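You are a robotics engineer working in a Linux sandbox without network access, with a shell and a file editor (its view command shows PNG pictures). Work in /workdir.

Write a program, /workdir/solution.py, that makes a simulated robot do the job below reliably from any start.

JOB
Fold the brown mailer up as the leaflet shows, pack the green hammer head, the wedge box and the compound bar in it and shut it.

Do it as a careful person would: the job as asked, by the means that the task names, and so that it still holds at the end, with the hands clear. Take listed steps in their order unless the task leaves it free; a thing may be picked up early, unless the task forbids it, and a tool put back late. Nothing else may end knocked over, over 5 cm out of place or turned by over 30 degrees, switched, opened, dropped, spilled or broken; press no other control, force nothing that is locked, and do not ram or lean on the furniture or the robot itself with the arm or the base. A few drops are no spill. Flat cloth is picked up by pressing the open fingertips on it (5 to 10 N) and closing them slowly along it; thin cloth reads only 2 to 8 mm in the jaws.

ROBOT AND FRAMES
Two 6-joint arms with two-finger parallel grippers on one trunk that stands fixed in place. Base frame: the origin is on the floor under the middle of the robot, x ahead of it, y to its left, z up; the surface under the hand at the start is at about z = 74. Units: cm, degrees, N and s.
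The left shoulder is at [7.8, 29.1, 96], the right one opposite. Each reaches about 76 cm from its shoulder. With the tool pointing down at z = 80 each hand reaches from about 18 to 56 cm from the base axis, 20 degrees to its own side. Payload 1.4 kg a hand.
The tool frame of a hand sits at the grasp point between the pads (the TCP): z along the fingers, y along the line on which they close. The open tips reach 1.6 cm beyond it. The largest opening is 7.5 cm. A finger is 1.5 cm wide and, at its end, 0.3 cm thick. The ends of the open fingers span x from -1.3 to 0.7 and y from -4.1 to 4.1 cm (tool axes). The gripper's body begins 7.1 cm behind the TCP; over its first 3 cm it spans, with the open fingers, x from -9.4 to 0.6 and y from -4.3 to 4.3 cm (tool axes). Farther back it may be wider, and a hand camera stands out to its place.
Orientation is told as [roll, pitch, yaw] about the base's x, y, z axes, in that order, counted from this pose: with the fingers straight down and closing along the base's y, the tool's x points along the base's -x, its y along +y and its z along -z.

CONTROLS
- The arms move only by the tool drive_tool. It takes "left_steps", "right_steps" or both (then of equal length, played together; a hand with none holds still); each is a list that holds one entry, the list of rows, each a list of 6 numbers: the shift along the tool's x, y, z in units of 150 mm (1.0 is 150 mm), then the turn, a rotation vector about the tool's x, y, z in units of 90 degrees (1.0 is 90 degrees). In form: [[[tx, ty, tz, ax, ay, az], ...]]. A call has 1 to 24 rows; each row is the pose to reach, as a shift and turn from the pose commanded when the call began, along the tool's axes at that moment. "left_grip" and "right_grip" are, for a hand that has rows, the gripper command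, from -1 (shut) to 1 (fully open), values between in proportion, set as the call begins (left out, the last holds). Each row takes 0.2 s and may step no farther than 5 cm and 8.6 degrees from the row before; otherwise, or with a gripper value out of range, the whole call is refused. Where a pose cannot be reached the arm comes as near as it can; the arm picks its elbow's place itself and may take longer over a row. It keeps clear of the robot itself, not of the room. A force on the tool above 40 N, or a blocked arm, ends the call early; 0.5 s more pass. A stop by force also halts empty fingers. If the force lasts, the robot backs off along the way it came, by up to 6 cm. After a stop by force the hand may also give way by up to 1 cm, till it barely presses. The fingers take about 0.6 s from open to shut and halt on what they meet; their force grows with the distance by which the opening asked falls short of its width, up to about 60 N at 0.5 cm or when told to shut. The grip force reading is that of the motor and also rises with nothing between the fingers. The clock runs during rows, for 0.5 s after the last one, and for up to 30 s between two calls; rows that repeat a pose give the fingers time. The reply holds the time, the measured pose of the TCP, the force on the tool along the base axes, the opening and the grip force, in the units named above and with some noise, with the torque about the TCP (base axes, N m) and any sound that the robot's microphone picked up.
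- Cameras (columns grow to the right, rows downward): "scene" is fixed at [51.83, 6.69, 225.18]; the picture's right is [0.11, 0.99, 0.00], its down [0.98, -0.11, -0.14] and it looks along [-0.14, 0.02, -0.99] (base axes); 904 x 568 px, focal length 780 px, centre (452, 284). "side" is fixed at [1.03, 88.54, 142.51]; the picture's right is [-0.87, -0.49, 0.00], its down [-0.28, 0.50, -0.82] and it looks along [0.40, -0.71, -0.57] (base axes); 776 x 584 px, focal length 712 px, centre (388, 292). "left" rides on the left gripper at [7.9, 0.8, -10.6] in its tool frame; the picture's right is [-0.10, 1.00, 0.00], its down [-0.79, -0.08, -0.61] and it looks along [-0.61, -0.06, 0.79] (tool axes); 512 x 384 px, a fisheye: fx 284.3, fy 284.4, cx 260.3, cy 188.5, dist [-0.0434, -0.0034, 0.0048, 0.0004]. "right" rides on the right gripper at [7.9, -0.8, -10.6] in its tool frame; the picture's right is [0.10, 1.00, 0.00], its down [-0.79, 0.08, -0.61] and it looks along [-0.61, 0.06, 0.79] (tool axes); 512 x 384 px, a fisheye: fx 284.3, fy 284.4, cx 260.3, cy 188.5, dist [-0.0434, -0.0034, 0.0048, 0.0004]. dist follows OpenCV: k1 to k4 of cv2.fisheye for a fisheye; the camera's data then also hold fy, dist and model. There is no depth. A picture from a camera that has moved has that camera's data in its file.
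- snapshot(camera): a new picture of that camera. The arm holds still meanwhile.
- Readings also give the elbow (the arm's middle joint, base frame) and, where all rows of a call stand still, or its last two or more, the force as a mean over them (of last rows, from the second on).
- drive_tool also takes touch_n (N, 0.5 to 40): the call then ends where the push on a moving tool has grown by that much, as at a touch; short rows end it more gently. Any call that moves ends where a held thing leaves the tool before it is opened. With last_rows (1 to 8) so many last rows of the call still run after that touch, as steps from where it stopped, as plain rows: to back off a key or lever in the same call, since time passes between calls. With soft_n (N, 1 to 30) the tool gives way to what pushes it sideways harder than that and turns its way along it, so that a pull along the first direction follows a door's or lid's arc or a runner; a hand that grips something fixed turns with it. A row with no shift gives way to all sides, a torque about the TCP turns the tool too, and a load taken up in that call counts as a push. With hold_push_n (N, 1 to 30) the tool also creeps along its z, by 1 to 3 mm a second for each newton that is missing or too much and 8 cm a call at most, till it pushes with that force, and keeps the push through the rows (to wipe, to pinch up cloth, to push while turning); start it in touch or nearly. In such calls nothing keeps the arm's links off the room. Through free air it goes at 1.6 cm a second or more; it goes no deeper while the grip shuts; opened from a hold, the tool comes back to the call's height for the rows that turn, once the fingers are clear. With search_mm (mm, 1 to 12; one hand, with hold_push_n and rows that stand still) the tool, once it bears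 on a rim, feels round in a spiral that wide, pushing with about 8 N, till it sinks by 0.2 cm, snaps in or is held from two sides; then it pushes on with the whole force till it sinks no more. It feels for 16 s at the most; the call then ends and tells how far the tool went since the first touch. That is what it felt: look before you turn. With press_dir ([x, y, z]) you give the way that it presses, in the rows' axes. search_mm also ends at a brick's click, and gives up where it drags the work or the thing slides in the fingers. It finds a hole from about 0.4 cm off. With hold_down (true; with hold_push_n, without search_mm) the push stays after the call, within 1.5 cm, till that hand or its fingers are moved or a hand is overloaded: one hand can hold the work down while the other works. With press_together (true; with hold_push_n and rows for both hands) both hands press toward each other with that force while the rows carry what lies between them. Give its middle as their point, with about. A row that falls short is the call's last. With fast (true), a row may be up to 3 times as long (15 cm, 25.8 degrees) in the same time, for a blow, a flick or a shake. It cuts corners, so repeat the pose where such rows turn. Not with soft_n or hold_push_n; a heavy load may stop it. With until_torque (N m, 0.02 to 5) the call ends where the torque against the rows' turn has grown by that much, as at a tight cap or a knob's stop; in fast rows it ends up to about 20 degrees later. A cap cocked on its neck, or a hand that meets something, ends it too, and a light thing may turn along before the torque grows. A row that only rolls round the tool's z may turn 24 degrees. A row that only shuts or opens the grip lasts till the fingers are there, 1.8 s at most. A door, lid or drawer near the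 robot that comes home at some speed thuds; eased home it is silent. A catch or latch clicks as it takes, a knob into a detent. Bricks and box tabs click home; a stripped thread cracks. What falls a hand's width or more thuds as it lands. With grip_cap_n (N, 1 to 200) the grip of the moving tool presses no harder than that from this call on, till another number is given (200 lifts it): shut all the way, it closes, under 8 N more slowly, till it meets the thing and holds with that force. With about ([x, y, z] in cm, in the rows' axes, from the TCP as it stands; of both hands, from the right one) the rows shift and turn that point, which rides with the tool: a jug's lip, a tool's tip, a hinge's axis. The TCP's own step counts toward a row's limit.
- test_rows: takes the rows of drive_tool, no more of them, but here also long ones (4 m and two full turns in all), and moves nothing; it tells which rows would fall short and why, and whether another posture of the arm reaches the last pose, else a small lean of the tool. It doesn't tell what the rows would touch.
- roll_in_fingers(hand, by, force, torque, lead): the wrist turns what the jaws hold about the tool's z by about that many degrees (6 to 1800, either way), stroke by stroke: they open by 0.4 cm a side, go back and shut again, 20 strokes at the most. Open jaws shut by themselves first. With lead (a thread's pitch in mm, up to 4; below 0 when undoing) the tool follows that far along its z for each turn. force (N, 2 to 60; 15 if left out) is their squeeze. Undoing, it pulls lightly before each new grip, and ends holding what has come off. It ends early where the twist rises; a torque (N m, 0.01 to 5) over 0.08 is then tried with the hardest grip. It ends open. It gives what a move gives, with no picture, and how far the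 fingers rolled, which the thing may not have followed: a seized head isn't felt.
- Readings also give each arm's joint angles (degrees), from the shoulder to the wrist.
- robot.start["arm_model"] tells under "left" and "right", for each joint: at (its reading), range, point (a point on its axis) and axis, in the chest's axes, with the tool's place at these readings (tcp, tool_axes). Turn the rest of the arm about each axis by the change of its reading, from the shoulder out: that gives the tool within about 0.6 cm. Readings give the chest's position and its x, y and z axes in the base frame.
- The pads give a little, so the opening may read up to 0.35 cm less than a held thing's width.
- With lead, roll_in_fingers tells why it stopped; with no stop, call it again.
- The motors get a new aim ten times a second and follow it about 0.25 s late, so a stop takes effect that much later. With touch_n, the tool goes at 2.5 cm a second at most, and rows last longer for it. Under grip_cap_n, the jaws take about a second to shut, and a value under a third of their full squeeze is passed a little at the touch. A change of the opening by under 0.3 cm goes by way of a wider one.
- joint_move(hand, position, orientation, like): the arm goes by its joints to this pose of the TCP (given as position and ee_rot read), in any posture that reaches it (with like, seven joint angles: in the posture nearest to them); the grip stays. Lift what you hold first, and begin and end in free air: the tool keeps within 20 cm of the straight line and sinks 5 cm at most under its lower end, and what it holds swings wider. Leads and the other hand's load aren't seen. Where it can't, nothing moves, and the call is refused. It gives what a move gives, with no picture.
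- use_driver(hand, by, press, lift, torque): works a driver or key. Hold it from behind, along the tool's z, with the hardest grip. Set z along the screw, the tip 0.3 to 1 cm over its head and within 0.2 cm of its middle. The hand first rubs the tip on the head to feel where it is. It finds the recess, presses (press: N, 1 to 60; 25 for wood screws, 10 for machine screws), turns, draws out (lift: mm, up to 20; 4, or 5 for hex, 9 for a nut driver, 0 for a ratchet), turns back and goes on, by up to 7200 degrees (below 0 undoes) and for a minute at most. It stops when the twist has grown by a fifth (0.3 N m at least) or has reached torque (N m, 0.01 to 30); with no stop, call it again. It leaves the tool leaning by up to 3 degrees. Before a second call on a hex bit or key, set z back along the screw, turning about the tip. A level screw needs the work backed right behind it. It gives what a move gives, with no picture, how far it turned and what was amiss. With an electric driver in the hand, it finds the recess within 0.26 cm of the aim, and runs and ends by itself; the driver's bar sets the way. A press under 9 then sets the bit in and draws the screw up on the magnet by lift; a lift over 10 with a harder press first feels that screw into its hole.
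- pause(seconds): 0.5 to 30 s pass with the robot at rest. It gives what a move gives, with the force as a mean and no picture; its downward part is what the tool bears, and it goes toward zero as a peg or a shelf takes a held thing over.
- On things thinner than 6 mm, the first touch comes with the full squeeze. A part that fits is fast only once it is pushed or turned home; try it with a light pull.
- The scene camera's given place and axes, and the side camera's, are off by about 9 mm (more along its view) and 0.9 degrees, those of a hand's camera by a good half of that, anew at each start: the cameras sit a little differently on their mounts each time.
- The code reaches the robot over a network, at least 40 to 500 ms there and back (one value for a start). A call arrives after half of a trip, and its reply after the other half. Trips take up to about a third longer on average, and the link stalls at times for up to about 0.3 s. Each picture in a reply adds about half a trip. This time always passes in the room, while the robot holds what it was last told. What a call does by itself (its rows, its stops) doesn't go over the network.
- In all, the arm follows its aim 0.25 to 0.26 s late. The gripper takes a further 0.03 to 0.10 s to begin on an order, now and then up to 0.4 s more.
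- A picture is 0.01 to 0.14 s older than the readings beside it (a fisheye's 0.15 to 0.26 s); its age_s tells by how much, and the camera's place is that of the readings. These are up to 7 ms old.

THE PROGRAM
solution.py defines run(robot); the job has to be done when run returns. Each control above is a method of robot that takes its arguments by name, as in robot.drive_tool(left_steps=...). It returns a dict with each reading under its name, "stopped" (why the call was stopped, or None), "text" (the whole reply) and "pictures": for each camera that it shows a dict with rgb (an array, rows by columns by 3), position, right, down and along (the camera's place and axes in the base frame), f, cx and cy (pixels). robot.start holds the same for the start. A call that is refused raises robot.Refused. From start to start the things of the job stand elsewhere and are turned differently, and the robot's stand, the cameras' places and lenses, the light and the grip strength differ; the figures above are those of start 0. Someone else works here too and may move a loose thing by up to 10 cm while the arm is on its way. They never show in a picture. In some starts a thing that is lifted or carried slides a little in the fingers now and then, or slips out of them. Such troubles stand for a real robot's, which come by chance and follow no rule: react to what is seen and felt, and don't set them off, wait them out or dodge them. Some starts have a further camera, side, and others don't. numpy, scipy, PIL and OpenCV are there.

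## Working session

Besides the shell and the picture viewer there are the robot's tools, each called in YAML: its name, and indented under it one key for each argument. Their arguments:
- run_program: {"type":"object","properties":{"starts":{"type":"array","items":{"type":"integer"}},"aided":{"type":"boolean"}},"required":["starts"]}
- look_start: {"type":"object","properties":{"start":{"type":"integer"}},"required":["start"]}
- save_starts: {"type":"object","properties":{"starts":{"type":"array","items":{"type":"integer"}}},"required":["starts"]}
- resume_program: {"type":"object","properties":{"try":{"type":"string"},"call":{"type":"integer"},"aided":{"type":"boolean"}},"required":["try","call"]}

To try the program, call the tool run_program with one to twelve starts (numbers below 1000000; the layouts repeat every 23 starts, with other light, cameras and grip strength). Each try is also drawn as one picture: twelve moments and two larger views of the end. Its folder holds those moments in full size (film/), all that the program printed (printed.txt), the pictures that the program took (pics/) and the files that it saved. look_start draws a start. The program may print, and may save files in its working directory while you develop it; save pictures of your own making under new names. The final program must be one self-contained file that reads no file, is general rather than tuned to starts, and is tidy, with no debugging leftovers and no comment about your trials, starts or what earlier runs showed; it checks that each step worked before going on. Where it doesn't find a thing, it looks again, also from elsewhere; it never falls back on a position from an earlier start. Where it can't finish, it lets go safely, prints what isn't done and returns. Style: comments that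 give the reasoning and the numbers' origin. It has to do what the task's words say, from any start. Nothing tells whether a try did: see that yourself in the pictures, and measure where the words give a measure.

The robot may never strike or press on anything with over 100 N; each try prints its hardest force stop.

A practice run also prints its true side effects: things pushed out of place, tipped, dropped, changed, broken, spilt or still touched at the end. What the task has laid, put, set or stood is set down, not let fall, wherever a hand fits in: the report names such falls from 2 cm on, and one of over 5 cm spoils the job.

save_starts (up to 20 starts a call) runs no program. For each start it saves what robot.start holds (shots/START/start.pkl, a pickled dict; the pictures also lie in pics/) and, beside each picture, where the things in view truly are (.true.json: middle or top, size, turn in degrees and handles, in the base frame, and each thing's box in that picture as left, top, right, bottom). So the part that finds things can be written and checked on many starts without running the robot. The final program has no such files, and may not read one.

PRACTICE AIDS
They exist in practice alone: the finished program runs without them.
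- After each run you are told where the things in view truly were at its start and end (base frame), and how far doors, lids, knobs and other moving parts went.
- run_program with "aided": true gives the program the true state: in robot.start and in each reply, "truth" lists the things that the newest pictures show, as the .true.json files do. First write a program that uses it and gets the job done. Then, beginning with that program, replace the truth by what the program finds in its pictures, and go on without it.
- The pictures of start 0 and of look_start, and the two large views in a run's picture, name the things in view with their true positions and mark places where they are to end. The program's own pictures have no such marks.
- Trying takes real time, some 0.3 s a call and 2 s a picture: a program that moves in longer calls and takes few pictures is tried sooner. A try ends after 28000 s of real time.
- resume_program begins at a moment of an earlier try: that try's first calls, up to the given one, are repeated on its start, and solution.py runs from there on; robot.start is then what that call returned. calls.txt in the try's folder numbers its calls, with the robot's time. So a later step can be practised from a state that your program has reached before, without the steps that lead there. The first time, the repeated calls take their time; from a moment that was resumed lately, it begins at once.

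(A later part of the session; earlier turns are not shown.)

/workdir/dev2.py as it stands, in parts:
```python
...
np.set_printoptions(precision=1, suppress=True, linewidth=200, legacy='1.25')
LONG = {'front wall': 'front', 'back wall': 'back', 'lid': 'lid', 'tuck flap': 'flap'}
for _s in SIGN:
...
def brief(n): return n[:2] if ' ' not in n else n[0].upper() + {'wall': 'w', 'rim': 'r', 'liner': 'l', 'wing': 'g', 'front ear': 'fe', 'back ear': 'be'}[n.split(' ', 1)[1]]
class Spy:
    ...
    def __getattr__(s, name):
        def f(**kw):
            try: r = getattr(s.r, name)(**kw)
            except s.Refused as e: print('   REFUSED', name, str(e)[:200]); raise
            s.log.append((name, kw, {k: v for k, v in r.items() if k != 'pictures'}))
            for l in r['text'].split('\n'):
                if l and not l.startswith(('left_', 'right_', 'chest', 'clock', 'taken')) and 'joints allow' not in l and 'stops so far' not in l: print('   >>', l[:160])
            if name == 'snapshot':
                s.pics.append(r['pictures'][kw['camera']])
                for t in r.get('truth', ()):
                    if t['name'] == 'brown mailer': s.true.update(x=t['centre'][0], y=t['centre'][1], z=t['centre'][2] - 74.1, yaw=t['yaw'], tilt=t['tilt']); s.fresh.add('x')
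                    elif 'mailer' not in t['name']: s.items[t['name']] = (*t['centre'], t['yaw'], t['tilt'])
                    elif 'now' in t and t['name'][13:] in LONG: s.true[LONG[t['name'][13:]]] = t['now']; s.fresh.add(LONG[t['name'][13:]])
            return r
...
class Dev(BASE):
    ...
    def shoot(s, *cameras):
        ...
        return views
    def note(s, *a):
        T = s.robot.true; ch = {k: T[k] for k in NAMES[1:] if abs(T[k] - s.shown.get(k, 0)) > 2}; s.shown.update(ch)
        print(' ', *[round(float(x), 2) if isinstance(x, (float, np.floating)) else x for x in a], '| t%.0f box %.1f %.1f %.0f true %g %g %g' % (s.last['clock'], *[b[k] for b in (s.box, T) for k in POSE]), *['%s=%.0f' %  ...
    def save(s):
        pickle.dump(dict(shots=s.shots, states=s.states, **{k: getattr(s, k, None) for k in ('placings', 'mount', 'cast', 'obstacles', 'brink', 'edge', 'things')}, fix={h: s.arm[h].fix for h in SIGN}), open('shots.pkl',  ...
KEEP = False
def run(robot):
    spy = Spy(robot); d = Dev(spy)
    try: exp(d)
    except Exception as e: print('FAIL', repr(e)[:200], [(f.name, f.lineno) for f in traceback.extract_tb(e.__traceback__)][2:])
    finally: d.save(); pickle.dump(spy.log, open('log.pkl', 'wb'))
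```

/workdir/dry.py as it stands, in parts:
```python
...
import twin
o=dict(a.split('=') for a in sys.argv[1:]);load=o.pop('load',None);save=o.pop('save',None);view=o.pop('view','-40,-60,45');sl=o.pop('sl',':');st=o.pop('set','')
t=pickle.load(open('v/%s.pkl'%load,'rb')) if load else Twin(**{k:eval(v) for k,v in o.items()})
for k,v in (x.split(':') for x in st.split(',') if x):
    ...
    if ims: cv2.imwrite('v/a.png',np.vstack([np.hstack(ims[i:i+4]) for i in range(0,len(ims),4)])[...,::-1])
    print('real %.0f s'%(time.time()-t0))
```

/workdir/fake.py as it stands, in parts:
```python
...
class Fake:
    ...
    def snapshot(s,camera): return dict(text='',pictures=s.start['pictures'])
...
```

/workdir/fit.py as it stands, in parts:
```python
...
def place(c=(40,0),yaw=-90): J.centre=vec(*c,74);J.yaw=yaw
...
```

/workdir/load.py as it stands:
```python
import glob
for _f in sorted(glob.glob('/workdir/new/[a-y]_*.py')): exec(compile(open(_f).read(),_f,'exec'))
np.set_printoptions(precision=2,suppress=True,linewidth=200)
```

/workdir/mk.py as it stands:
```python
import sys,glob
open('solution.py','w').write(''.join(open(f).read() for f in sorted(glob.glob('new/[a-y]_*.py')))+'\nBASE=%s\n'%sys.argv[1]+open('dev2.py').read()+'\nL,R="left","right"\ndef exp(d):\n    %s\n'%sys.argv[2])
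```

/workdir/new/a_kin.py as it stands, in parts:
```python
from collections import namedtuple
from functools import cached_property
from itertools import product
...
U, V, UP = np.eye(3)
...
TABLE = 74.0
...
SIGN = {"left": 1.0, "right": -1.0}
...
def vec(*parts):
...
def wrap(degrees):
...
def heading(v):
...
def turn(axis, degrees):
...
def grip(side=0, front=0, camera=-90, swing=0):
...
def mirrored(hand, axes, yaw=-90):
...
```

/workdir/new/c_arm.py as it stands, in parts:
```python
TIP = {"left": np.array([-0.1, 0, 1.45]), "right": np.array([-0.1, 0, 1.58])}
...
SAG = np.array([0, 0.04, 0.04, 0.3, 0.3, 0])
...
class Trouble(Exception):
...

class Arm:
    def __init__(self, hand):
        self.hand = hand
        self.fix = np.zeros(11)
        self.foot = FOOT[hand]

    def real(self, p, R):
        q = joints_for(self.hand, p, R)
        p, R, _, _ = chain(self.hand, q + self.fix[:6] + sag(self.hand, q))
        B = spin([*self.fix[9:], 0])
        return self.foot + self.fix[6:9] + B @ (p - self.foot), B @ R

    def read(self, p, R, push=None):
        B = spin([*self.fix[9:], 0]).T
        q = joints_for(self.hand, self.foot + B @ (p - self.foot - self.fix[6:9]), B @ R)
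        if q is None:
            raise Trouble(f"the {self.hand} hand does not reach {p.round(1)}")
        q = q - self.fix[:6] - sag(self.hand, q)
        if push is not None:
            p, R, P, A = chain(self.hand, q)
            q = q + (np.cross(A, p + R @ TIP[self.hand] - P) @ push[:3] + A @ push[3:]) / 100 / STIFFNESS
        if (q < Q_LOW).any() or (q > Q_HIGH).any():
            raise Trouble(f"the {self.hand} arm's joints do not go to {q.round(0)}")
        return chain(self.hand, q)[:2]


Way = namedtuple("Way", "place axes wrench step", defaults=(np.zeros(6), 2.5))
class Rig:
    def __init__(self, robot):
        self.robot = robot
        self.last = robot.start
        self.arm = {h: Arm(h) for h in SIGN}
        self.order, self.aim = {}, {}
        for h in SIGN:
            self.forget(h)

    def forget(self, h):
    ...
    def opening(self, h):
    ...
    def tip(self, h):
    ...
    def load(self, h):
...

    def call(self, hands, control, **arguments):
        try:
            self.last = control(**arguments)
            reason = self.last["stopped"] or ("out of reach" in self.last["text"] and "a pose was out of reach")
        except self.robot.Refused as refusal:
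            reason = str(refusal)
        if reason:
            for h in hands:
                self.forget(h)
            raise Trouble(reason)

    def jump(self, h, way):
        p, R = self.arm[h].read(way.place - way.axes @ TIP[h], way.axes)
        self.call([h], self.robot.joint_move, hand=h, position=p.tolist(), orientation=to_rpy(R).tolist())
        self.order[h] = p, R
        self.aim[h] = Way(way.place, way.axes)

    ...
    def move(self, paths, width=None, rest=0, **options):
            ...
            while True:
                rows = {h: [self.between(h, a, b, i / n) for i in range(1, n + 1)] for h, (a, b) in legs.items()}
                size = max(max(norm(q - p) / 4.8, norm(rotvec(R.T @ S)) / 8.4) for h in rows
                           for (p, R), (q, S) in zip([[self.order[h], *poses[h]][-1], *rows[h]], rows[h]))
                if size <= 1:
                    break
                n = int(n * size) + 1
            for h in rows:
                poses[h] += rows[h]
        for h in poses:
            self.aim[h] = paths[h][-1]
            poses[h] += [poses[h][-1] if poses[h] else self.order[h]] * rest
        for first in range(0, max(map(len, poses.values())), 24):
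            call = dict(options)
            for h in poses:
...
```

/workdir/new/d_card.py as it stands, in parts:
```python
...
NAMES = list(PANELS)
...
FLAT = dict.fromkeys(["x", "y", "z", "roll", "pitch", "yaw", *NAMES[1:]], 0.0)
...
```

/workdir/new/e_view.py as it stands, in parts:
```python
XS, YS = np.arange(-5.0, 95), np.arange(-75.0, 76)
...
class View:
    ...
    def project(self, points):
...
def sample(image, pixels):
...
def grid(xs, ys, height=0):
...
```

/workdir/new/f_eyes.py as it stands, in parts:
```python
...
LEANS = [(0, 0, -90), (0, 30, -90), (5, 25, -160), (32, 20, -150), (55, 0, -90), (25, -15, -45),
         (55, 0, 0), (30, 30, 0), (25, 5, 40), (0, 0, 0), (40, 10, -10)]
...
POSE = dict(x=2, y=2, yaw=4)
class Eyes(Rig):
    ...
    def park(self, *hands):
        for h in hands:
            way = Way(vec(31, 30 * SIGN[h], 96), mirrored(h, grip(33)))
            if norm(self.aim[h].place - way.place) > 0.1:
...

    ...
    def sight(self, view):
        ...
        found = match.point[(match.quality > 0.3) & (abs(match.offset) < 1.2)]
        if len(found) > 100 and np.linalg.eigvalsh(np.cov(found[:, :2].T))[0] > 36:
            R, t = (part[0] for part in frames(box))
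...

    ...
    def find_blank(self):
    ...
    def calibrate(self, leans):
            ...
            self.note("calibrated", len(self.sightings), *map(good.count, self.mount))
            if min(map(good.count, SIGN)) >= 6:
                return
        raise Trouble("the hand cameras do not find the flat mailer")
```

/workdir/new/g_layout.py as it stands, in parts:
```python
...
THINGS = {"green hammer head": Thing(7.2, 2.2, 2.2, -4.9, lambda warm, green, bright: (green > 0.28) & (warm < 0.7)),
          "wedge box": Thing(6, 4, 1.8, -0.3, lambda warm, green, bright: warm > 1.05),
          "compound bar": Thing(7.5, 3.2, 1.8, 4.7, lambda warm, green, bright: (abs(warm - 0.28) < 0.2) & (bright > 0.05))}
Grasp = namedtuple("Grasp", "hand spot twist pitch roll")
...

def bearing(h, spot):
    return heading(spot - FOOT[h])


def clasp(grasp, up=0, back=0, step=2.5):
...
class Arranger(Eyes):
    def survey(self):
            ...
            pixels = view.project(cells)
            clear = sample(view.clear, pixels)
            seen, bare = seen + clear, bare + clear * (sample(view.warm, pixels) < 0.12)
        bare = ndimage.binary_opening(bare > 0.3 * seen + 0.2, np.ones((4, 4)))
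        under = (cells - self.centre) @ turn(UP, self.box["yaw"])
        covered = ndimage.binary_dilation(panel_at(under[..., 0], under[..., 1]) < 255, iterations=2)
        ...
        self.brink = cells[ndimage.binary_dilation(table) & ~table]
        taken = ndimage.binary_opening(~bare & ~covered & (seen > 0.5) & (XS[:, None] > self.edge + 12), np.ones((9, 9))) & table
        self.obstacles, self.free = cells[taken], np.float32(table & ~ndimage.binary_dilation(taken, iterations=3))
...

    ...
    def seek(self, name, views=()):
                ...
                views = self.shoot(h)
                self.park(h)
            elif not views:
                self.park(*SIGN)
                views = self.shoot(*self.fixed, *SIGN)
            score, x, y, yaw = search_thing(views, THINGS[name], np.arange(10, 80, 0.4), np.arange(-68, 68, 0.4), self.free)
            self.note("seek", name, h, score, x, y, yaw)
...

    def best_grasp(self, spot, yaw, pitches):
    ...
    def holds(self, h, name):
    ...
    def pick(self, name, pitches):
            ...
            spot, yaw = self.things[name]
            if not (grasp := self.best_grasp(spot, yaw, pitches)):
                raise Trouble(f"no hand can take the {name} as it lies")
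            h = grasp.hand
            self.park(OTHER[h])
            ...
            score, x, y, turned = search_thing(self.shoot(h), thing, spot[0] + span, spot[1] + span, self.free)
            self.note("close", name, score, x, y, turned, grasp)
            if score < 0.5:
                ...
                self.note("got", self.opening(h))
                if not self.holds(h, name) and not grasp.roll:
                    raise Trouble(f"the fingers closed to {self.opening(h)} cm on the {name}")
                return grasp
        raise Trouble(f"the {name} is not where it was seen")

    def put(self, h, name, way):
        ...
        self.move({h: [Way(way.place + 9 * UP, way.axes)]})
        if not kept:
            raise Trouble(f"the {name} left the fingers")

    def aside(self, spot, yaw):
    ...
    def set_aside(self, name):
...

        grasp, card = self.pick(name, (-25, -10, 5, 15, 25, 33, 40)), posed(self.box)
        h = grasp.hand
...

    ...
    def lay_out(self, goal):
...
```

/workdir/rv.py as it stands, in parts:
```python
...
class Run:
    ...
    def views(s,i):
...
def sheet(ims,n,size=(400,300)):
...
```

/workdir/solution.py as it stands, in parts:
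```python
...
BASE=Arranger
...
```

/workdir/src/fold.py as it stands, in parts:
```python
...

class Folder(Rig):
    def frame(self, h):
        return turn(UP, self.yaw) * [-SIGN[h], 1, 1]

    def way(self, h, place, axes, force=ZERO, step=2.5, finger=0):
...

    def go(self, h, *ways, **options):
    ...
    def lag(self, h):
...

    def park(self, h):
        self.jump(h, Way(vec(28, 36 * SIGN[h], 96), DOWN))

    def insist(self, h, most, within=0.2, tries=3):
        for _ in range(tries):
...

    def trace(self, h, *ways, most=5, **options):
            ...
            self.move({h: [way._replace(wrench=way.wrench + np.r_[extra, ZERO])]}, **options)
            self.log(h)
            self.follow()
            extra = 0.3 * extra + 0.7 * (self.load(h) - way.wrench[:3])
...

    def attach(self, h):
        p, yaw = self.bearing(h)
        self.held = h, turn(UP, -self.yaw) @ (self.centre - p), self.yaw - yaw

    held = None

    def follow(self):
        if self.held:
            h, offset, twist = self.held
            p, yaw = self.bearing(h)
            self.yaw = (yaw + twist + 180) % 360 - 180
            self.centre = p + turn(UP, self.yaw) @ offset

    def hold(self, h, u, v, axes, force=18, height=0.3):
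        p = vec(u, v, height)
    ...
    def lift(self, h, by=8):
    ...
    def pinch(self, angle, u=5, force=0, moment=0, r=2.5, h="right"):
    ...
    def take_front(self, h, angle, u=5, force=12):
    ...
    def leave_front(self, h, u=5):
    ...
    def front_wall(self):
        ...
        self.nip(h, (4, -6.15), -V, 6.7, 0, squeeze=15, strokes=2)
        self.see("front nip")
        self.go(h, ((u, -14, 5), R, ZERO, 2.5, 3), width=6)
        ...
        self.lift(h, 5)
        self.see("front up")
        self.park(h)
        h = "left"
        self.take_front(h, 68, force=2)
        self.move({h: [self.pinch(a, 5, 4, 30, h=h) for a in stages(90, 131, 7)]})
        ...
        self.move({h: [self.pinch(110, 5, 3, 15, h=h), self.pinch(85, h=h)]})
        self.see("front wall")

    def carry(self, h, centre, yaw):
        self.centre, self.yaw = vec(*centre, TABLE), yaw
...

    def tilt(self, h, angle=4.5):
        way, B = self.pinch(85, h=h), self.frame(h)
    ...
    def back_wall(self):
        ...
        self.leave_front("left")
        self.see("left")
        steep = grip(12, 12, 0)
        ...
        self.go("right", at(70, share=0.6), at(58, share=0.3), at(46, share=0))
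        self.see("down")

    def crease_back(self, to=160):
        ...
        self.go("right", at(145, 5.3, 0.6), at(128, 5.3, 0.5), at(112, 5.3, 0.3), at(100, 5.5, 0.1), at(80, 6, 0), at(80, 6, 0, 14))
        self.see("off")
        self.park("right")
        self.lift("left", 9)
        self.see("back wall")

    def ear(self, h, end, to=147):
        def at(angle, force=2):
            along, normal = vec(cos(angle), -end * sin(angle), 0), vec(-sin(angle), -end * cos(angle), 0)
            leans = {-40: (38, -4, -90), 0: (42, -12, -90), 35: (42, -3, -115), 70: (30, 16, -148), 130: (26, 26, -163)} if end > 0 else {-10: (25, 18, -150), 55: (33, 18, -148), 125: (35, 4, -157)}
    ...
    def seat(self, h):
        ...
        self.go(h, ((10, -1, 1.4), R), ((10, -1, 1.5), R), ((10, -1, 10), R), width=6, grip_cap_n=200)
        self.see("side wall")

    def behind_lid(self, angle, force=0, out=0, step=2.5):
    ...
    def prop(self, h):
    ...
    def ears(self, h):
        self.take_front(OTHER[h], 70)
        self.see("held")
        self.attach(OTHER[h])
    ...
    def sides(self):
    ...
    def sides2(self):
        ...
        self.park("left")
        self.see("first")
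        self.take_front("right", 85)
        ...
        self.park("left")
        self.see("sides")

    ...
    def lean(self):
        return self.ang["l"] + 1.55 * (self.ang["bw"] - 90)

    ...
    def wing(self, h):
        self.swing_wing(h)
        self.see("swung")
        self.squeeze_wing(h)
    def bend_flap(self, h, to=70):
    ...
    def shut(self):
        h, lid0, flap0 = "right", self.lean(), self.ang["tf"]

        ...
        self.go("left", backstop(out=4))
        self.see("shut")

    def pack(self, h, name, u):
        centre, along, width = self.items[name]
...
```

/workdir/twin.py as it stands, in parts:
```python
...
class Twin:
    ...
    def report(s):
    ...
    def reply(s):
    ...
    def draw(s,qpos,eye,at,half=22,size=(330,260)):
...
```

View /workdir/v/a.png

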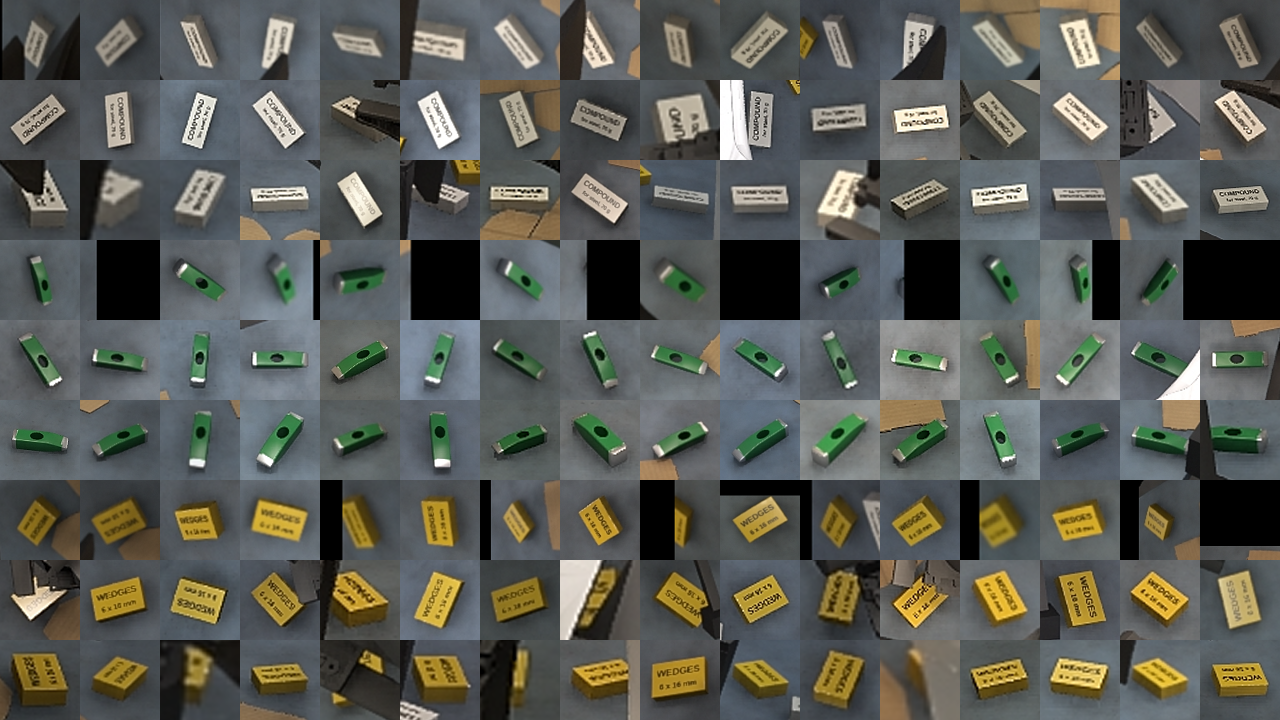

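```bash
cd /workdir; sed -i "s/'brink', 'edge'/'brink', 'free', 'edge'/" dev2.py; python3 - <<'E'
from rv import *
r=Run('049_start1');ims=[]
for i,x in enumerate(r.shots):
    if x['tag'].endswith('pick') and len(ims)<4: v=r.views(i)[0];ims.append(np.uint8(v.rgb*(.6+.4*v.clear[...,None])))
for i,x in enumerate(r.shots):
    if 'seek' in x['tag']: ims+=[np.uint8(v.rgb*(.6+.4*v.clear[...,None])) for v in r.views(i)];break
for s in (1,2,12,16):
    r=Run('049_start%d'%s);im=np.zeros((100,151,3),np.uint8)
    for P,c in((r.obstacles,(255,0,0)),(r.brink,(0,255,0))): im[np.int32(P[:,0]+5),np.int32(P[:,1]+75)]=c
    im[5::10,5::10]=255;ims.append(cv2.resize(im[::-1,::-1],(450,300),interpolation=0))
sheet(ims,4,(320,240));print('ok')
E
```

```text
ok
```

View /workdir/v/a.png

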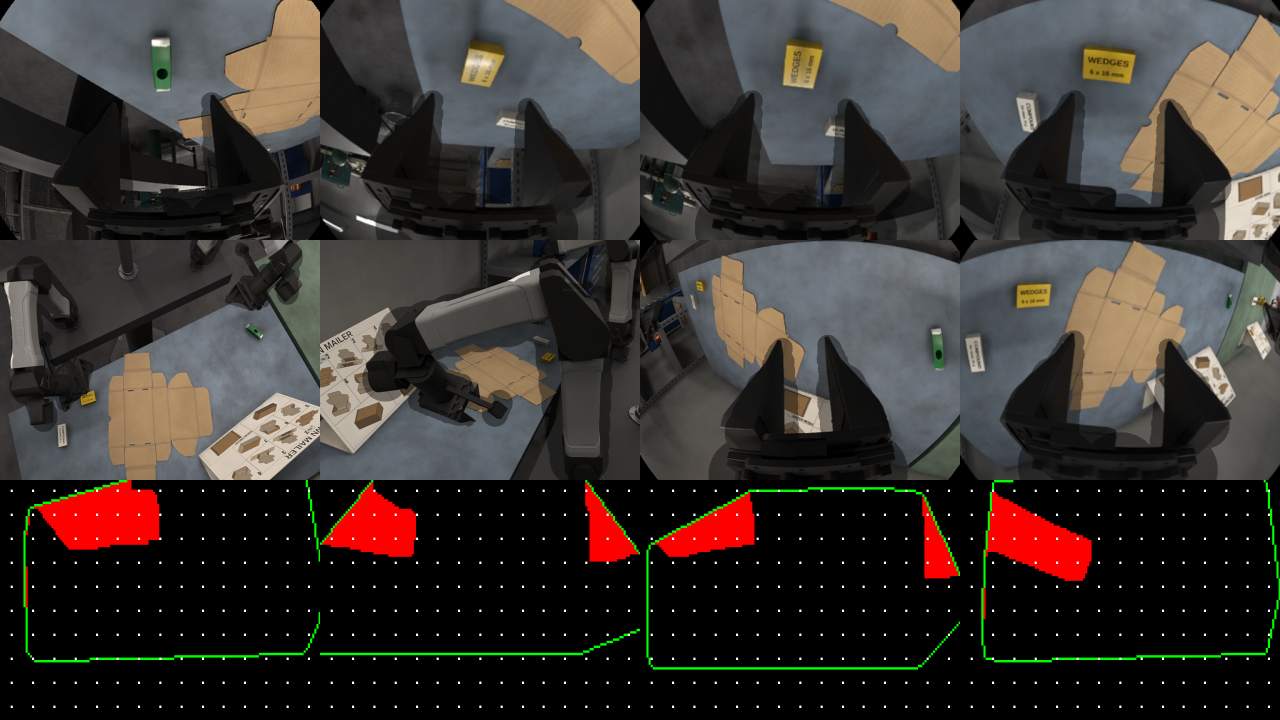

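```bash
cd /workdir; python3 - <<'E'
s=open('new/c_arm.py').read()
a=s.index('    def call(');b=s.index('    def jump(')
s=s[:a]+'''    def call(self, hands, control, **arguments):
        try:
            self.last = control(**arguments)
        except self.robot.Refused as refusal:
            raise Trouble(str(refusal)) from None
        self.clicks += self.last["text"].count("click")
        if self.last["stopped"] or "out of reach" in self.last["text"]:
            for h in hands:
                self.forget(h)
            raise Trouble(self.last["stopped"] or "a pose was out of reach")

'''+s[b:]
s=s.replace("        self.order, self.aim = {}, {}\n","        self.order, self.aim, self.clicks = {}, {}, 0\n")
s=s.replace('''            self.aim[h] = paths[h][-1]
            poses[h] +=''','''            poses[h] +=''')
s+='''        self.aim.update({h: path[-1] for h, path in paths.items()})
'''
s=s.replace('''class Arm:''','''def require(condition, otherwise):
    if not condition:
        raise Trouble(otherwise)


class Arm:''')
open('new/c_arm.py','w').write(s)
s=open('new/f_eyes.py').read()
s=s.replace("vec(31, 30 * SIGN[h], 96), mirrored(h, grip(33))","vec(34, 30 * SIGN[h], 96), mirrored(h, grip(30, 14))")
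s=s.replace('''            if min(map(good.count, SIGN)) >= 6:
''','''            self.trusted = [name for name in self.mount if name in good]
            if min(map(good.count, SIGN)) >= 5:
''').replace('len(found) > 100','len(found) > 85')
open('new/f_eyes.py','w').write(s)
s=open('new/g_layout.py').read()
s=s.replace("bright: warm > 1.05)","bright: np.maximum(warm > 1.05, 0.65 * (warm > 0.2)))")
open('new/g_layout.py','w').write(s)
E
python3 - <<'E'
from rv import *
ims=[]
for s in (1,2,11,12,16,17):
    r=Run('049_start%d'%s);V_=[v for i,x in enumerate(r.shots) if 'calibrate' in x['tag'] and x['clock']<55 for v in r.views(i)]
    cells=grid(XS,YS);seen=bare=b2=0
    for v in V_:
        P=v.project(cells);c=sample(v.clear,P);w=sample(v.warm,P);seen=seen+c;bare=bare+c*(w<.12);b2=b2+c*(abs(w+.09)<.21)
    im=np.uint8(np.dstack([bare/(seen+.01),b2/(seen+.01),b2>.55*seen+.2])*255);im[5::10,5::10]=255,0,0;ims.append(cv2.resize(im[::-1,::-1],(450,300),interpolation=0))
sheet(ims,3,(420,280));print('ok')
E
```

```text
ok
```

View /workdir/v/a.png

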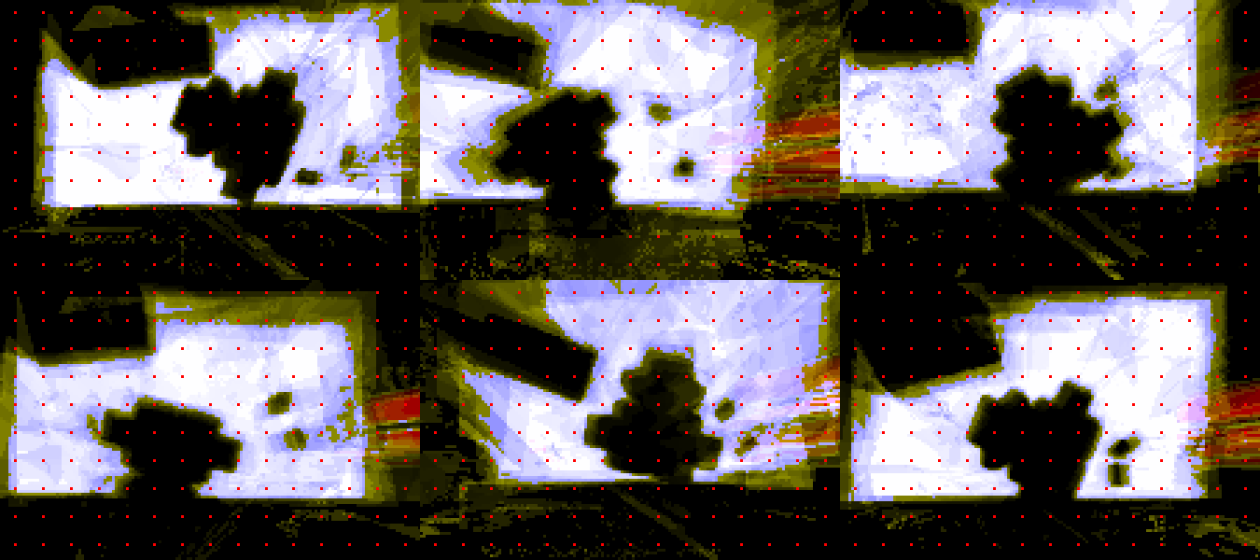

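```bash
cd /workdir; python3 - <<'E'
s=open('new/g_layout.py').read()
s=s.replace('''            clear = sample(view.clear, pixels)
            seen, bare = seen + clear, bare + clear * (sample(view.warm, pixels) < 0.12)
        bare = ndimage.binary_opening(bare > 0.3 * seen + 0.2, np.ones((4, 4)))''','''            weight = sample(view.clear, pixels) * ((view.place[2] - TABLE) / norm(cells - view.place, axis=2)) ** 2
            seen, bare = seen + weight, bare + weight * (abs(sample(view.warm, pixels) + 0.09) < 0.22)
        bare = ndimage.binary_opening(bare > 0.45 * seen + 0.01, np.ones((4, 4)))''').replace('(seen > 0.5)','(seen > 0.05)')
s=s.replace('''            if not (grasp := self.best_grasp(spot, yaw, pitches)):
                raise Trouble(f"no hand can take the {name} as it lies")
''','''            grasp = self.best_grasp(spot, yaw, pitches)
            require(grasp, f"no hand can take the {name} as it lies")
''').replace('''                if not self.holds(h, name) and not grasp.roll:
                    raise Trouble(f"the fingers closed to {self.opening(h)} cm on the {name}")
''','''                require(self.holds(h, name), f"the fingers closed to {self.opening(h)} cm on the {name}")
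''').replace('''        if not kept:
            raise Trouble(f"the {name} left the fingers")
''','''        require(kept, f"the {name} left the fingers")
''').replace('''        grasp, card = self.pick(''','''        if self.aside(*self.things[name]):
            return
        grasp, card = self.pick(''')
open('new/g_layout.py','w').write(s)
s=open('src/fold.py').read()
s=s[s.index('class Folder'):]
s=s.replace('class Folder(Rig):\n','\n\nclass Folder(Arranger):\n    held = None\n\n').replace('    held = None\n\n    def follow','    def follow')
def cut(s,a,b,new=''):
    i=s.index(a);j=s.index(b,i) if b else len(s);return s[:i]+new+s[j:]
s=cut(s,'    def park(','    def insist')
s=cut(s,'    def bearing(','    def hold(','''    def attach(self, h):
        p, R = self.tip(h)
        self.held = h, turn(UP, -self.box["yaw"]) @ (self.centre - p), self.box["yaw"] - heading(R[:, 1])

    def follow(self):
        if self.held:
            h, offset, twist = self.held
            p, R = self.tip(h)
            yaw = wrap(heading(R[:, 1]) + twist)
            self.box.update(zip(POSE, [*(p + turn(UP, yaw) @ offset)[:2], yaw]))

''')
s=cut(s,'    def carry(','    def tilt(','''    def carry(self, h, pose):
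        self.box.update(zip(POSE, pose))
        self.move({h: [self.pinch(85, h=h)]})

''')
s=cut(s,'    def pack(',None)
s=s.replace('self.yaw','self.box["yaw"]').replace('self.ang["l"]','self.box["lid"]').replace('self.ang["bw"]','self.box["back"]').replace('self.ang["tf"]','self.box["flap"]').replace('            self.log(h)\n','')
s=s.replace('self.see("front nip")','self.see(front=10)')
s=s.replace('''        self.see("front up")
        self.park(h)
        h = "left"
        self.take_front(h, 68, force=2)''','''        self.park(h)
        self.see(front=48)
        h = "left"
        self.take_front(h, 68, force=2)''').replace('        self.see("front wall")\n','')
s=s.replace('self.see("left")','self.see(front=68, back=3)').replace('self.see("down")','self.see(back=45)').replace('''        self.see("off")
        self.park("right")
        self.lift("left", 9)
        self.see("back wall")''','''        self.park("right")
        self.lift("left", 9)
        self.park("left")
        self.see(back=79)''').replace('        self.see("side wall")\n','')
s=s.replace('self.see("held")','self.see(front=87)').replace('self.see("first")','self.see(**locked("right"))').replace('self.see("sides")','self.see(**locked("left"))').replace('self.see("swung")','self.see(**{h + " wing": 55})').replace('''        self.see("shut")
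''','''        self.park(*SIGN)
        self.see(lid=90, flap=90)
''')
s=s.replace('''        self.park("right")
        self.ears("right")
        self.carry("left", (40, 1), -90)
''','''        self.park("right")
        self.see(**{"left front ear": 80, "left back ear": 80, "front": 70})
        self.ears("right")
        self.park("right")
        self.carry("left", (40, 1, -90))
        self.see(**{"right front ear": 80, "right back ear": 80})
''')
s=s.replace('\n\nclass Folder','''

def locked(side):
    return {side + " wall": 90, side + " rim": 82, side + " liner": 98, side + " front ear": 90, side + " back ear": 90}


class Folder''')
s+='''    def pack(self, name):
        grasp, R = self.pick(name, [25]), grip(0, 25)
        h = grasp.hand
        u = -SIGN[h] * THINGS[name].slot
        spot = self.centre + self.frame(h) @ (21, -1.5, 0)
        beside = Grasp(h, spot, wrap(self.box["yaw"] + 90 - bearing(h, spot)), 25, 0)
        self.move({h: [clasp(Grasp(h, *(a + (b - a) * t for a, b in zip(grasp[1:], beside[1:]))), 3.3) for t in np.linspace(0, 1, 7)]})
        self.go(h, ((17, -1.5, 9), R), ((u, -1.5, 9), R), ((u, 0, 7.5), R), ((u, 0.2, 2.5), R))
        self.note("over", h)
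        self.put(h, name, self.way(h, (u, 0.2, 0.6), R))
        self.go(h, ((u, -4, 11), R), ((22, -4, 13), R))
        self.park(h)
        self.things[name] = self.centre + self.frame(h) @ (u, 0.2, 0), self.box["yaw"] + 90
        self.see()

    def retreat(self):
        self.held = None
        for h in SIGN:
            p, R = self.tip(h)
            for away in (6 * UP - 8 * R[:, 2], -5 * R[:, 2], 4 * UP)[:3 * (p[2] < 93)]:
                with suppress(Trouble):
                    self.move({h: [Way(p, R)]})
                    self.move({h: [Way(p, R), Way(p, R), Way(p + away, R)]}, width=min(7.5, self.opening(h) + 2.5), grip_cap_n=200)
                    break
        self.park(*SIGN)

    def clear(self, name):
        for _ in range(4):
            try:
                return self.set_aside(name)
            except Trouble as trouble:
                print("TROUBLE", trouble)
                self.retreat()
                self.seek(name)

    def stow(self, name):
        for _ in range(4):
            try:
                self.set_aside(name)
                return self.pack(name)
            except Trouble as trouble:
                print("TROUBLE", trouble)
                self.retreat()
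                self.see()
                self.seek(name)
                if norm(self.things[name][0] - self.centre) < 10:
                    return

    def job(self):
        self.calibrate(LEANS)
        self.survey()
        for name in THINGS:
            self.clear(name)
        self.find_blank()
        self.lay_out(vec(max(38, self.edge + 16), -3, -98))
        self.calibrate(LEANS[1::2])
        self.fold()

    def fold(self):
        self.front_wall()
        self.carry("left", (37, -3, -110))
        self.see(front=85)
        self.back_wall()
        self.crease_back(158)
        self.take_front("left", 66, force=0)
        self.carry("left", (40, -1, -90))
        self.leave_front("left")
        self.park("left")
        self.see(front=68)
        self.sides()
        self.leave_front("right")
        self.park("right")
        self.see()
        for name in THINGS:
            self.stow(name)
        self.finish()

    def finish(self):
        self.take_front("right", 86)
        self.carry("right", (38, 0, -90))
        self.move({"right": [self.pinch(87, 5, 14)]})
        self.see()
        self.prop("left")
        self.wing("left")
        self.park("left")
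        self.leave_front("right")
        self.park("right")
        self.see(**{"left wing": 91})
        self.take_front("left", 86)
        self.move({"left": [self.pinch(87, 5, 14, h="left")]})
        self.wing("right")
        self.bend_flap("right")
        self.park("right")
        self.leave_front("left")
        self.park("left")
        self.see(**{"right wing": 91, "flap": 38})
        require(min(self.box["left wing"], self.box["right wing"]) > 85, "a wing stands out")
        self.shut()
'''
open('new/h_fold.py','w').write(s)
s=open('new/a_kin.py').read().replace('from functools','from contextlib import suppress\nfrom functools');open('new/a_kin.py','w').write(s)
s=open('dev2.py').read()
s=s.replace('''    def note(s, *a):
''','''    def gauge(s):
        T = s.robot.true; G = s.G; p = G[0] + turn(UP, G[2]) @ (vec(T['x'], T['y'], 0) - G[1])
        return {**{k: T[k] for k in NAMES[1:]}, 'x': p[0], 'y': p[1], 'yaw': T['yaw'] + G[2]}
    def calibrate(s, leans):
        super().calibrate(leans); T = s.robot.true
        s.turns = getattr(s, 'turns', []) + [wrap(s.box['yaw'] - T['yaw'])]
        s.G = s.centre, vec(T['x'], T['y'], 0), np.mean(s.turns)
    def see(s, **expected):
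        s.box.update(expected); s.shoot(*s.fixed, *SIGN); s.shots[-1].update(expected=expected, gauge=s.gauge())
        s.box.update({k: v for k, v in s.gauge().items() if k in POSE or k in s.robot.fresh}); s.note('SEE', traceback.extract_stack()[-2].name)
    def note(s, *a):
        if a[-1] in ('left', 'right') if isinstance(a[-1], str) else 0: a = *a[:-1], s.lag(a[-1]), s.opening(a[-1])
''').replace("'| t%.0f box %.1f %.1f %.0f true %g %g %g' % (s.last['clock'], *[b[k] for b in (s.box, T) for k in POSE])","'| t%.0f' % s.last['clock'], '%g %g %g' % (T['x'], T['y'], T['yaw']) * (a[0] in ('SEE', 'stroke'))").replace("'placings', 'mount'","'placings', 'trusted', 'mount'")
s=s.replace("    finally: d.save();","    finally: print('.' * 0); d.save();")
open('dev2.py','w').write(s)
E
sed -i 's/score, x, y, turned, grasp)/score, x, y, turned)/' new/g_layout.py
cat > dry2.py <<'E'
"""python3 dry2.py 'body' [c=..] [yaw=..] [load=] [save=] : new code on the stand-in"""
import sys,time,twin,pickle,traceback
exec(open('load.py').read());BASE=Folder;exec(open('dev2.py').read())
o=dict(a.split('=') for a in sys.argv[2:]);load=o.pop('load',None);save=o.pop('save',None);view=o.pop('view','-40,-60,45');sl=o.pop('sl','0:0')
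t=pickle.load(open('v/%s.pkl'%load,'rb')) if load else twin.Twin(**{k:eval(v) for k,v in o.items()})
t.start=t.reply();SAG[:]=0;TIP['left'][2]=TIP['right'][2]=1.55;L,R='left','right';ims=[]
class T(Folder):
    def __init__(s):
        Rig.__init__(s,t);s.box=dict(FLAT);s.shown={};s.obstacles=np.zeros((0,3));s.see()
    def true(s):
        b={}
        for x in t.snapshot('side')['truth']:
            if x['name']=='brown mailer': b.update(x=x['centre'][0],y=x['centre'][1],yaw=x['yaw'])
            elif 'now' in x: b[LONG[x['name'][13:]]]=x['now']
        return b
    def see(s,*a,**k): s.box.update(s.true());s.note('SEE',traceback.extract_stack()[-2].name)
    def note(s,*a):
        b=s.true();ch={k:v for k,v in b.items() if abs(v-s.shown.get(k,0))>(2 if k in NAMES else .4)};s.shown.update(ch)
        if isinstance(a[-1],str) and a[-1] in SIGN: a=*a[:-1],s.lag(a[-1]),s.opening(a[-1])
        print(*a,*['%s=%.0f'%(brief(k),v) for k,v in ch.items()],'::',t.report());ims.append((a[0],t.d.qpos.copy(),s.centre))
d=T();t0=time.time()
try: exec(sys.argv[1])
except Exception as e: print('FAIL',repr(e)[:150],[(f.name,f.lineno) for f in traceback.extract_tb(e.__traceback__)][2:]);d.see()
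if save: pickle.dump(t,open('v/%s.pkl'%save,'wb'))
out=[]
for tag,q,cen in eval('ims[%s]'%sl):
    for e in view.split('/'):
        im=t.draw(q,cen+eval(e),cen+[2,0,9]);cv2.putText(im,tag,(4,16),0,.5,(255,255,0),1,cv2.LINE_AA);out.append(im)
while len(out)%4: out.append(out[0]*0)
if out: cv2.imwrite('v/a.png',np.vstack([np.hstack(out[i:i+4]) for i in range(0,len(out),4)])[...,::-1])
print('real %.0f s'%(time.time()-t0))
E
python3 dry2.py "d.stow=lambda n:0;d.fold()" "c=(39,-3)" yaw=-98 | cut -c1-210
```

```text
SEE __init__ x=39 y=-3 ya=-98 ::  | 
nip [0.3 0.7 0. ] 6.35 fr=33 :: R f0:floor=22/2 R f0:fw=56/39 R f0:table=7/0 | 
nip [0.1 0.5 0. ] 6.32 fr=44 :: R f0:floor=22/7 R f0:fw=57/30 R f0:table=13/0 | 
SEE front_wall fr=16 :: R f0:floor=19/0 R f0:fw=54/0 | 
down [-0.1 -0.2 -0.3] 6.01 :: L f0:floor=22/21 R f0:fw=10/4 R f0:table=24/3 | bodyr=1.1
hooked [-0.1 -0.2 -0.2] 6.03 fr=67 :: L f0:floor=25/22 R f0:fw=8/6 R f0:table=5/0 | 
up [-0.1  0.3  0.1] 6.03 fr=104 :: L f0:floor=22/22 R f0:fw=9/8 | 
SEE front_wall fr=57 :: L f0:floor=22/0 R f0:fw=8/0 | 
over [ 0.   0.3 -0. ] 0.25 x=38 fr=132 :: L f0:fw=87/60 | liml=2.0
SEE fold x=37 ya=-109 fr=84 :: L f0:fw=85/60 | 
under [-0.3 -0.   0.1] -0.09 ya=-108 fr=81 :: L f0:fw=83/62 R f0:tf=1/0 | 
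SEE back_wall fr=76 :: L f0:fw=114/0 R f0:tf=3/0 | 
up [-0.4 -0.3  0.4] -0.09 x=38 ba=69 li=19 fl=3 :: L f0:floor=18/18 R f0:tf=3/2 R f1:tf=4/0 | 
SEE back_wall ba=43 li=9 :: L f0:floor=19/19 R f0:tf=3/0 R f1:tf=2/1 R f2:tf=1/0 | 
slid [ 0.1 -0.3  0. ] -0.09 x=37 y=-2 ya=-110 ba=96 li=4 fl=0 :: L f0:floor=19/0 L f0:low=21/20 R f0:bw=6/4 R f0:lid=7/0 R f0:tf=3/0 R f1:tf=2/0 | 
over [ 0.1  0.3 -0.8] -0.08 ba=146 Rbe=-4 Lbe=-4 :: L f0:low=21/20 R f0:bw=15/15 | 
SEE crease_back fr=72 ba=79 Rbe=-1 Lbe=-1 :: L f0:low=22/0 R f0:bw=15/0 | 
SEE fold x=40 y=-1 ya=-90 fr=77 ba=85 :: L f0:fw=86/0 | 
SEE ears fr=87 :: R f0:fw=65/60 | 
ear0 [-0.  -0.2 -0.1] -0.09 ba=82 :: R f0:fw=70/60 | 
ear [ 0.1  0.1 -0. ] -0.09 Lbe=142 :: L f0:lbe=3/2 R f0:fw=103/60 | 
eared [0.  0.1 0.2] -0.09 Lbe=84 :: L f0:lbe=2/0 R f0:fw=85/66 | 
ear0 [ 0.1  0.  -0. ] -0.09 :: R f0:fw=86/59 | 
ear [ 0.1 -0.3 -0. ] -0.09 ya=-91 Lfe=144 :: L f0:lfe=3/2 R f0:fw=83/60 | 
eared [0.  0.1 0.2] -0.09 Lfe=86 :: L f0:lfe=2/0 R f0:fw=77/60 | 
SEE sides fr=77 ba=86 :: R f0:fw=80/0 | 
SEE ears fr=87 ba=83 :: L f0:fw=79/66 | 
ear0 [-0. -0.  0.] -0.09 ya=-92 :: L f0:fw=73/64 | 
ear [ 0.1  0.1 -0. ] -0.09 x=40 ba=86 Rbe=143 :: L f0:fw=108/62 R f0:rbe=3/2 | 
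eared [0.  0.1 0.2] -0.09 ba=83 Rbe=84 :: L f0:fw=79/61 R f0:rbe=2/0 | 
ear0 [ 0.1  0.  -0. ] -0.09 :: L f0:fw=70/61 | 
ear [ 0.1 -0.3 -0.2] -0.09 Rfe=142 :: L f0:fw=102/62 R f0:rfe=4/2 | 
eared [0.1 0.1 0.2] -0.09 Rfe=84 :: L f0:fw=68/65 R f0:rfe=2/0 | 
SEE sides y=1 ya=-90 fr=81 ba=81 :: L f0:fw=73/70 | 
under [-0.2 -0.   0.2] -0.09 y=1 fr=75 Lw=3 :: L f0:fw=98/61 | 
up [-0.1 -0.4 -0. ] 6.79 x=39 fr=89 Rfe=89 Rbe=88 Rw=81 Rr=10 Rl=9 Lw=0 :: L f0:fw=86/62 R f0:riw=2/2 R f1:riw=3/0 | 
half [-0.3 -0.4 -0.1] 6.8 ya=-91 Rbe=90 Rw=90 Rr=30 Rl=22 :: L f0:fw=73/60 R f0:riw=4/4 | 
eased [-0.8  1.   1.1] 0.25 x=38 y=2 :: L f0:fw=72/50 R f0:riw=4/4 | 
let go [ 0.3  0.5 -0.1] 6.8 fr=79 :: L f0:fw=61/0 R f0:riw=4/4 | 
propped [-0.1  0.3  0.1] -0.09 ba=86 :: R f0:riw=4/4 | 
front [-0.   0.9  0.1] 0.25 fr=91 ba=84 :: L f0:fw=73/64 R f0:riw=4/4 | 
level [-0.   0.5  0.2] 6.81 Rr=73 Rl=29 :: L f0:fw=68/39 R f0:riw=5/4 | 
down [0.5 0.3 0.1] 4.21 Rr=90 Rl=63 :: L f0:fw=75/64 R f0:riw=5/4 | 
CLICK right
shut [ 0.6  0.  -0.3] 0.91 Rl=91 :: L f0:fw=77/62 R f0:riw=43/33 R f0:row=40/29 | 
pressed [0.7 0.2 0.5] 0.94 :: L f0:fw=76/71 R f0:floor=14/14 R f0:riw=21/6 R f0:row=13/8 | bodyr=2.0
SEE sides2 x=39 ya=-90 fr=85 Rl=88 :: L f0:fw=83/0 R f0:floor=14/0 R f0:riw=31/0 R f0:row=29/0 | bodyr=3.0
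SEE sides2 :: R f0:fw=64/60 | 
under [-0.2  0.   0.2] -0.09 :: R f0:fw=70/60 | 
up [-0.2 -0.   0.3] 6.79 fr=89 Lfe=89 Lbe=88 Lw=83 Lr=10 Ll=8 :: L f0:liw=3/2 L f1:liw=3/0 R f0:fw=69/60 | 
half [-0.6 -0.3  0.1] 6.79 Lw=90 Lr=31 Ll=22 :: L f0:liw=4/4 R f0:fw=67/60 | 
level [-0.9 -0.3  0.1] 6.8 Lr=77 Ll=24 :: L f0:liw=5/4 R f0:fw=78/60 | 
down [ 0.5  0.1 -0. ] 4.21 Lr=94 Ll=52 :: L f0:liw=5/4 L f0:low=5/0 R f0:fw=91/60 lbe:lwt=8/5 | 
CLICK left
shut [-0.1  0.1 -0.2] 0.91 Ll=86 :: L f0:liw=36/27 L f0:low=37/30 R f0:fw=69/60 lbe:lwt=8/1 | 
pressed [-0.   0.3  0.5] 0.95 ba=86 Lr=96 :: L f0:floor=8/8 L f0:liw=16/12 L f0:low=15/10 R f0:fw=61/60 lbe:lwt=3/1 | bodyl=1.7
SEE sides2 Lr=93 Ll=83 :: L f0:floor=7/0 L f0:liw=31/0 L f0:low=34/0 R f0:fw=86/60 lbe:lwt=1/0 | bodyl=2.8
SEE fold fr=86 :: R f0:fw=72/0 lfe:lwt=1/0 | 
SEE finish x=38 y=1 ya=-89 :: R f0:fw=70/60 lfe:lwt=3/0 | 
propped [-0.1 -0.2 -0. ] -0.09 :: L f0:lid=1/1 L f0:llw=1/0 R f0:fw=66/53 | 
swung [ 0.2  0.  -0.2] 0.24 Lg=104 :: L f0:lid=1/0 L f0:llw=78/53 R f0:fw=85/61 | 
let [ 0.2 -0.1 -0.1] 5.0 Lg=57 :: L f0:llw=84/0 R f0:fw=81/60 | 
SEE wing ::  | 
w100 [-0.  -0.2 -0.1] 6.8 ya=-90 Lg=97 :: L f0:llw=4/4 R f0:fw=74/60 | 
w125 [-0.2 -0.5 -0.3] 4.01 x=39 y=-0 ya=-92 Lg=117 :: L f0:lid=7/2 L f0:llw=5/5 R f0:fw=99/81 | 
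w165 [-0.7 -0.8 -0.3] 1.38 Lg=147 :: L f0:lid=17/10 L f0:llw=13/11 R f0:fw=94/36 | 
winged [0.  0.1 0. ] 6.5 x=38 ya=-90 Lg=88 :: L f0:llw=6/0 R f0:fw=87/60 | 
SEE finish ya=-89 :: R f0:fw=66/0 lfe:lwt=3/1 | 
swung [-0.1 -0.2 -0.2] 0.23 ya=-90 Rg=105 :: L f0:fw=84/60 R f0:rlw=94/86 lfe:lwt=1/0 | 
let [ 0.2 -0.2 -0.2] 5.0 ya=-89 Rg=57 :: L f0:fw=72/60 R f0:rlw=87/0 | 
SEE wing ::  | 
w100 [-0.  -0.3 -0.2] 6.8 x=39 y=0 ya=-88 Rg=98 :: L f0:fw=84/74 R f0:rlw=4/4 | 
w125 [-0.4 -0.5 -0.3] 4.0 ya=-86 Rg=117 :: L f0:fw=90/82 R f0:rlw=5/4 | 
w165 [-0.8 -0.8 -0.3] 1.38 Rg=148 :: L f0:fw=91/38 R f0:lid=19/10 R f0:rlw=15/11 | 
winged [-0.   0.1  0. ] 6.5 ya=-89 Rg=88 :: L f0:fw=111/60 R f0:rlw=8/0 | 
flap [ 0.1  0.1 -0.1] 0.24 li=1 fl=74 :: L f0:fw=76/61 R f0:tf=111/38 lbe:lwt=6/4 lfe:lwt=1/0 | 
flapped [ 0.1 -0.   0.1] 5.0 ya=-90 li=5 fl=36 :: L f0:fw=76/64 R f0:tf=98/0 lbe:lwt=4/3 | 
SEE finish ya=-88 :: L f0:fw=73/0 lbe:lwt=3/3 lfe:lwt=1/1 | 
s1 [ 0.1  1.3 -0.2] 7.22 ya=-89 ba=91 li=28 fl=73 :: R f0:tf=8/8 bw:lwt=1/1 lbe:lwt=3/0 lfe:lwt=1/0 | 
s1 [0.2 2.2 0.1] 5.42 li=32 fl=75 :: R f0:tf=8/7 bw:lwt=1/1 | 
s2 [0.2 2.2 0.3] 5.43 ya=-88 li=54 fl=67 :: L f0:bw=2/2 R f0:lid=5/4 R f0:tf=7/6 bw:lwt=1/0 liw:llw=1/0 | 
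s2 [-0.2  1.5  1. ] 6.04 ya=-86 li=69 Rg=91 Lg=91 :: L f0:bw=4/4 R f0:lid=5/3 R f0:tf=8/7 bw:lwt=1/1 liw:llw=1/0 riw:rlw=1/0 | 
s3 [-0.8  0.9  1.1] 6.02 x=40 ya=-84 li=81 fl=60 :: L f0:bw=5/4 R f0:lid=3/0 R f0:tf=8/6 bw:lwt=1/1 liw:llw=1/0 riw:rlw=1/0 | 
s4 [-1.2  1.1  1.5] 7.5 li=85 fl=42 :: L f0:bw=4/1 R f0:lid=4/3 R f0:tf=5/1 bw:lwt=2/2 fw:tf=2/0 liw:llw=1/1 riw:rlw=1/0 | 
s5 [-1.   0.3 -0.4] 7.49 fl=33 :: L f0:bw=2/2 R f0:lid=14/14 R f0:tf=1/0 bw:lwt=2/2 fw:tf=6/6 liw:llw=1/1 riw:rlw=1/1 | 
SEE shut x=39 ya=-81 li=45 fl=40 Rg=88 Lg=88 :: L f0:bw=2/0 R f0:lid=14/0 R f0:tf=2/0 bw:lwt=2/1 fw:tf=6/0 liw:llw=1/0 riw:rlw=1/0 | 
real 114 s
```

```bash
cd /workdir; python3 - <<'E'
s=open('dev2.py').read()
s=s.replace("LONG = {","NOTES = []; _print = print\nLONG = {",1)
s=s.replace('''def run(robot):
''','''def run(robot):
    global print
    print = lambda *a: NOTES.append(' '.join(map(str, a)))
''').replace("finally: print('.' * 0); d.save();","finally: open('notes.txt', 'w').write('\\n'.join(NOTES) + '\\n'); _print(NOTES[-1]); d.save();")
open('dev2.py','w').write(s)
E
python3 mk.py Folder "d.job()"; python3 -c "exec(open('solution.py').read())"
```

```text
(no output)
```

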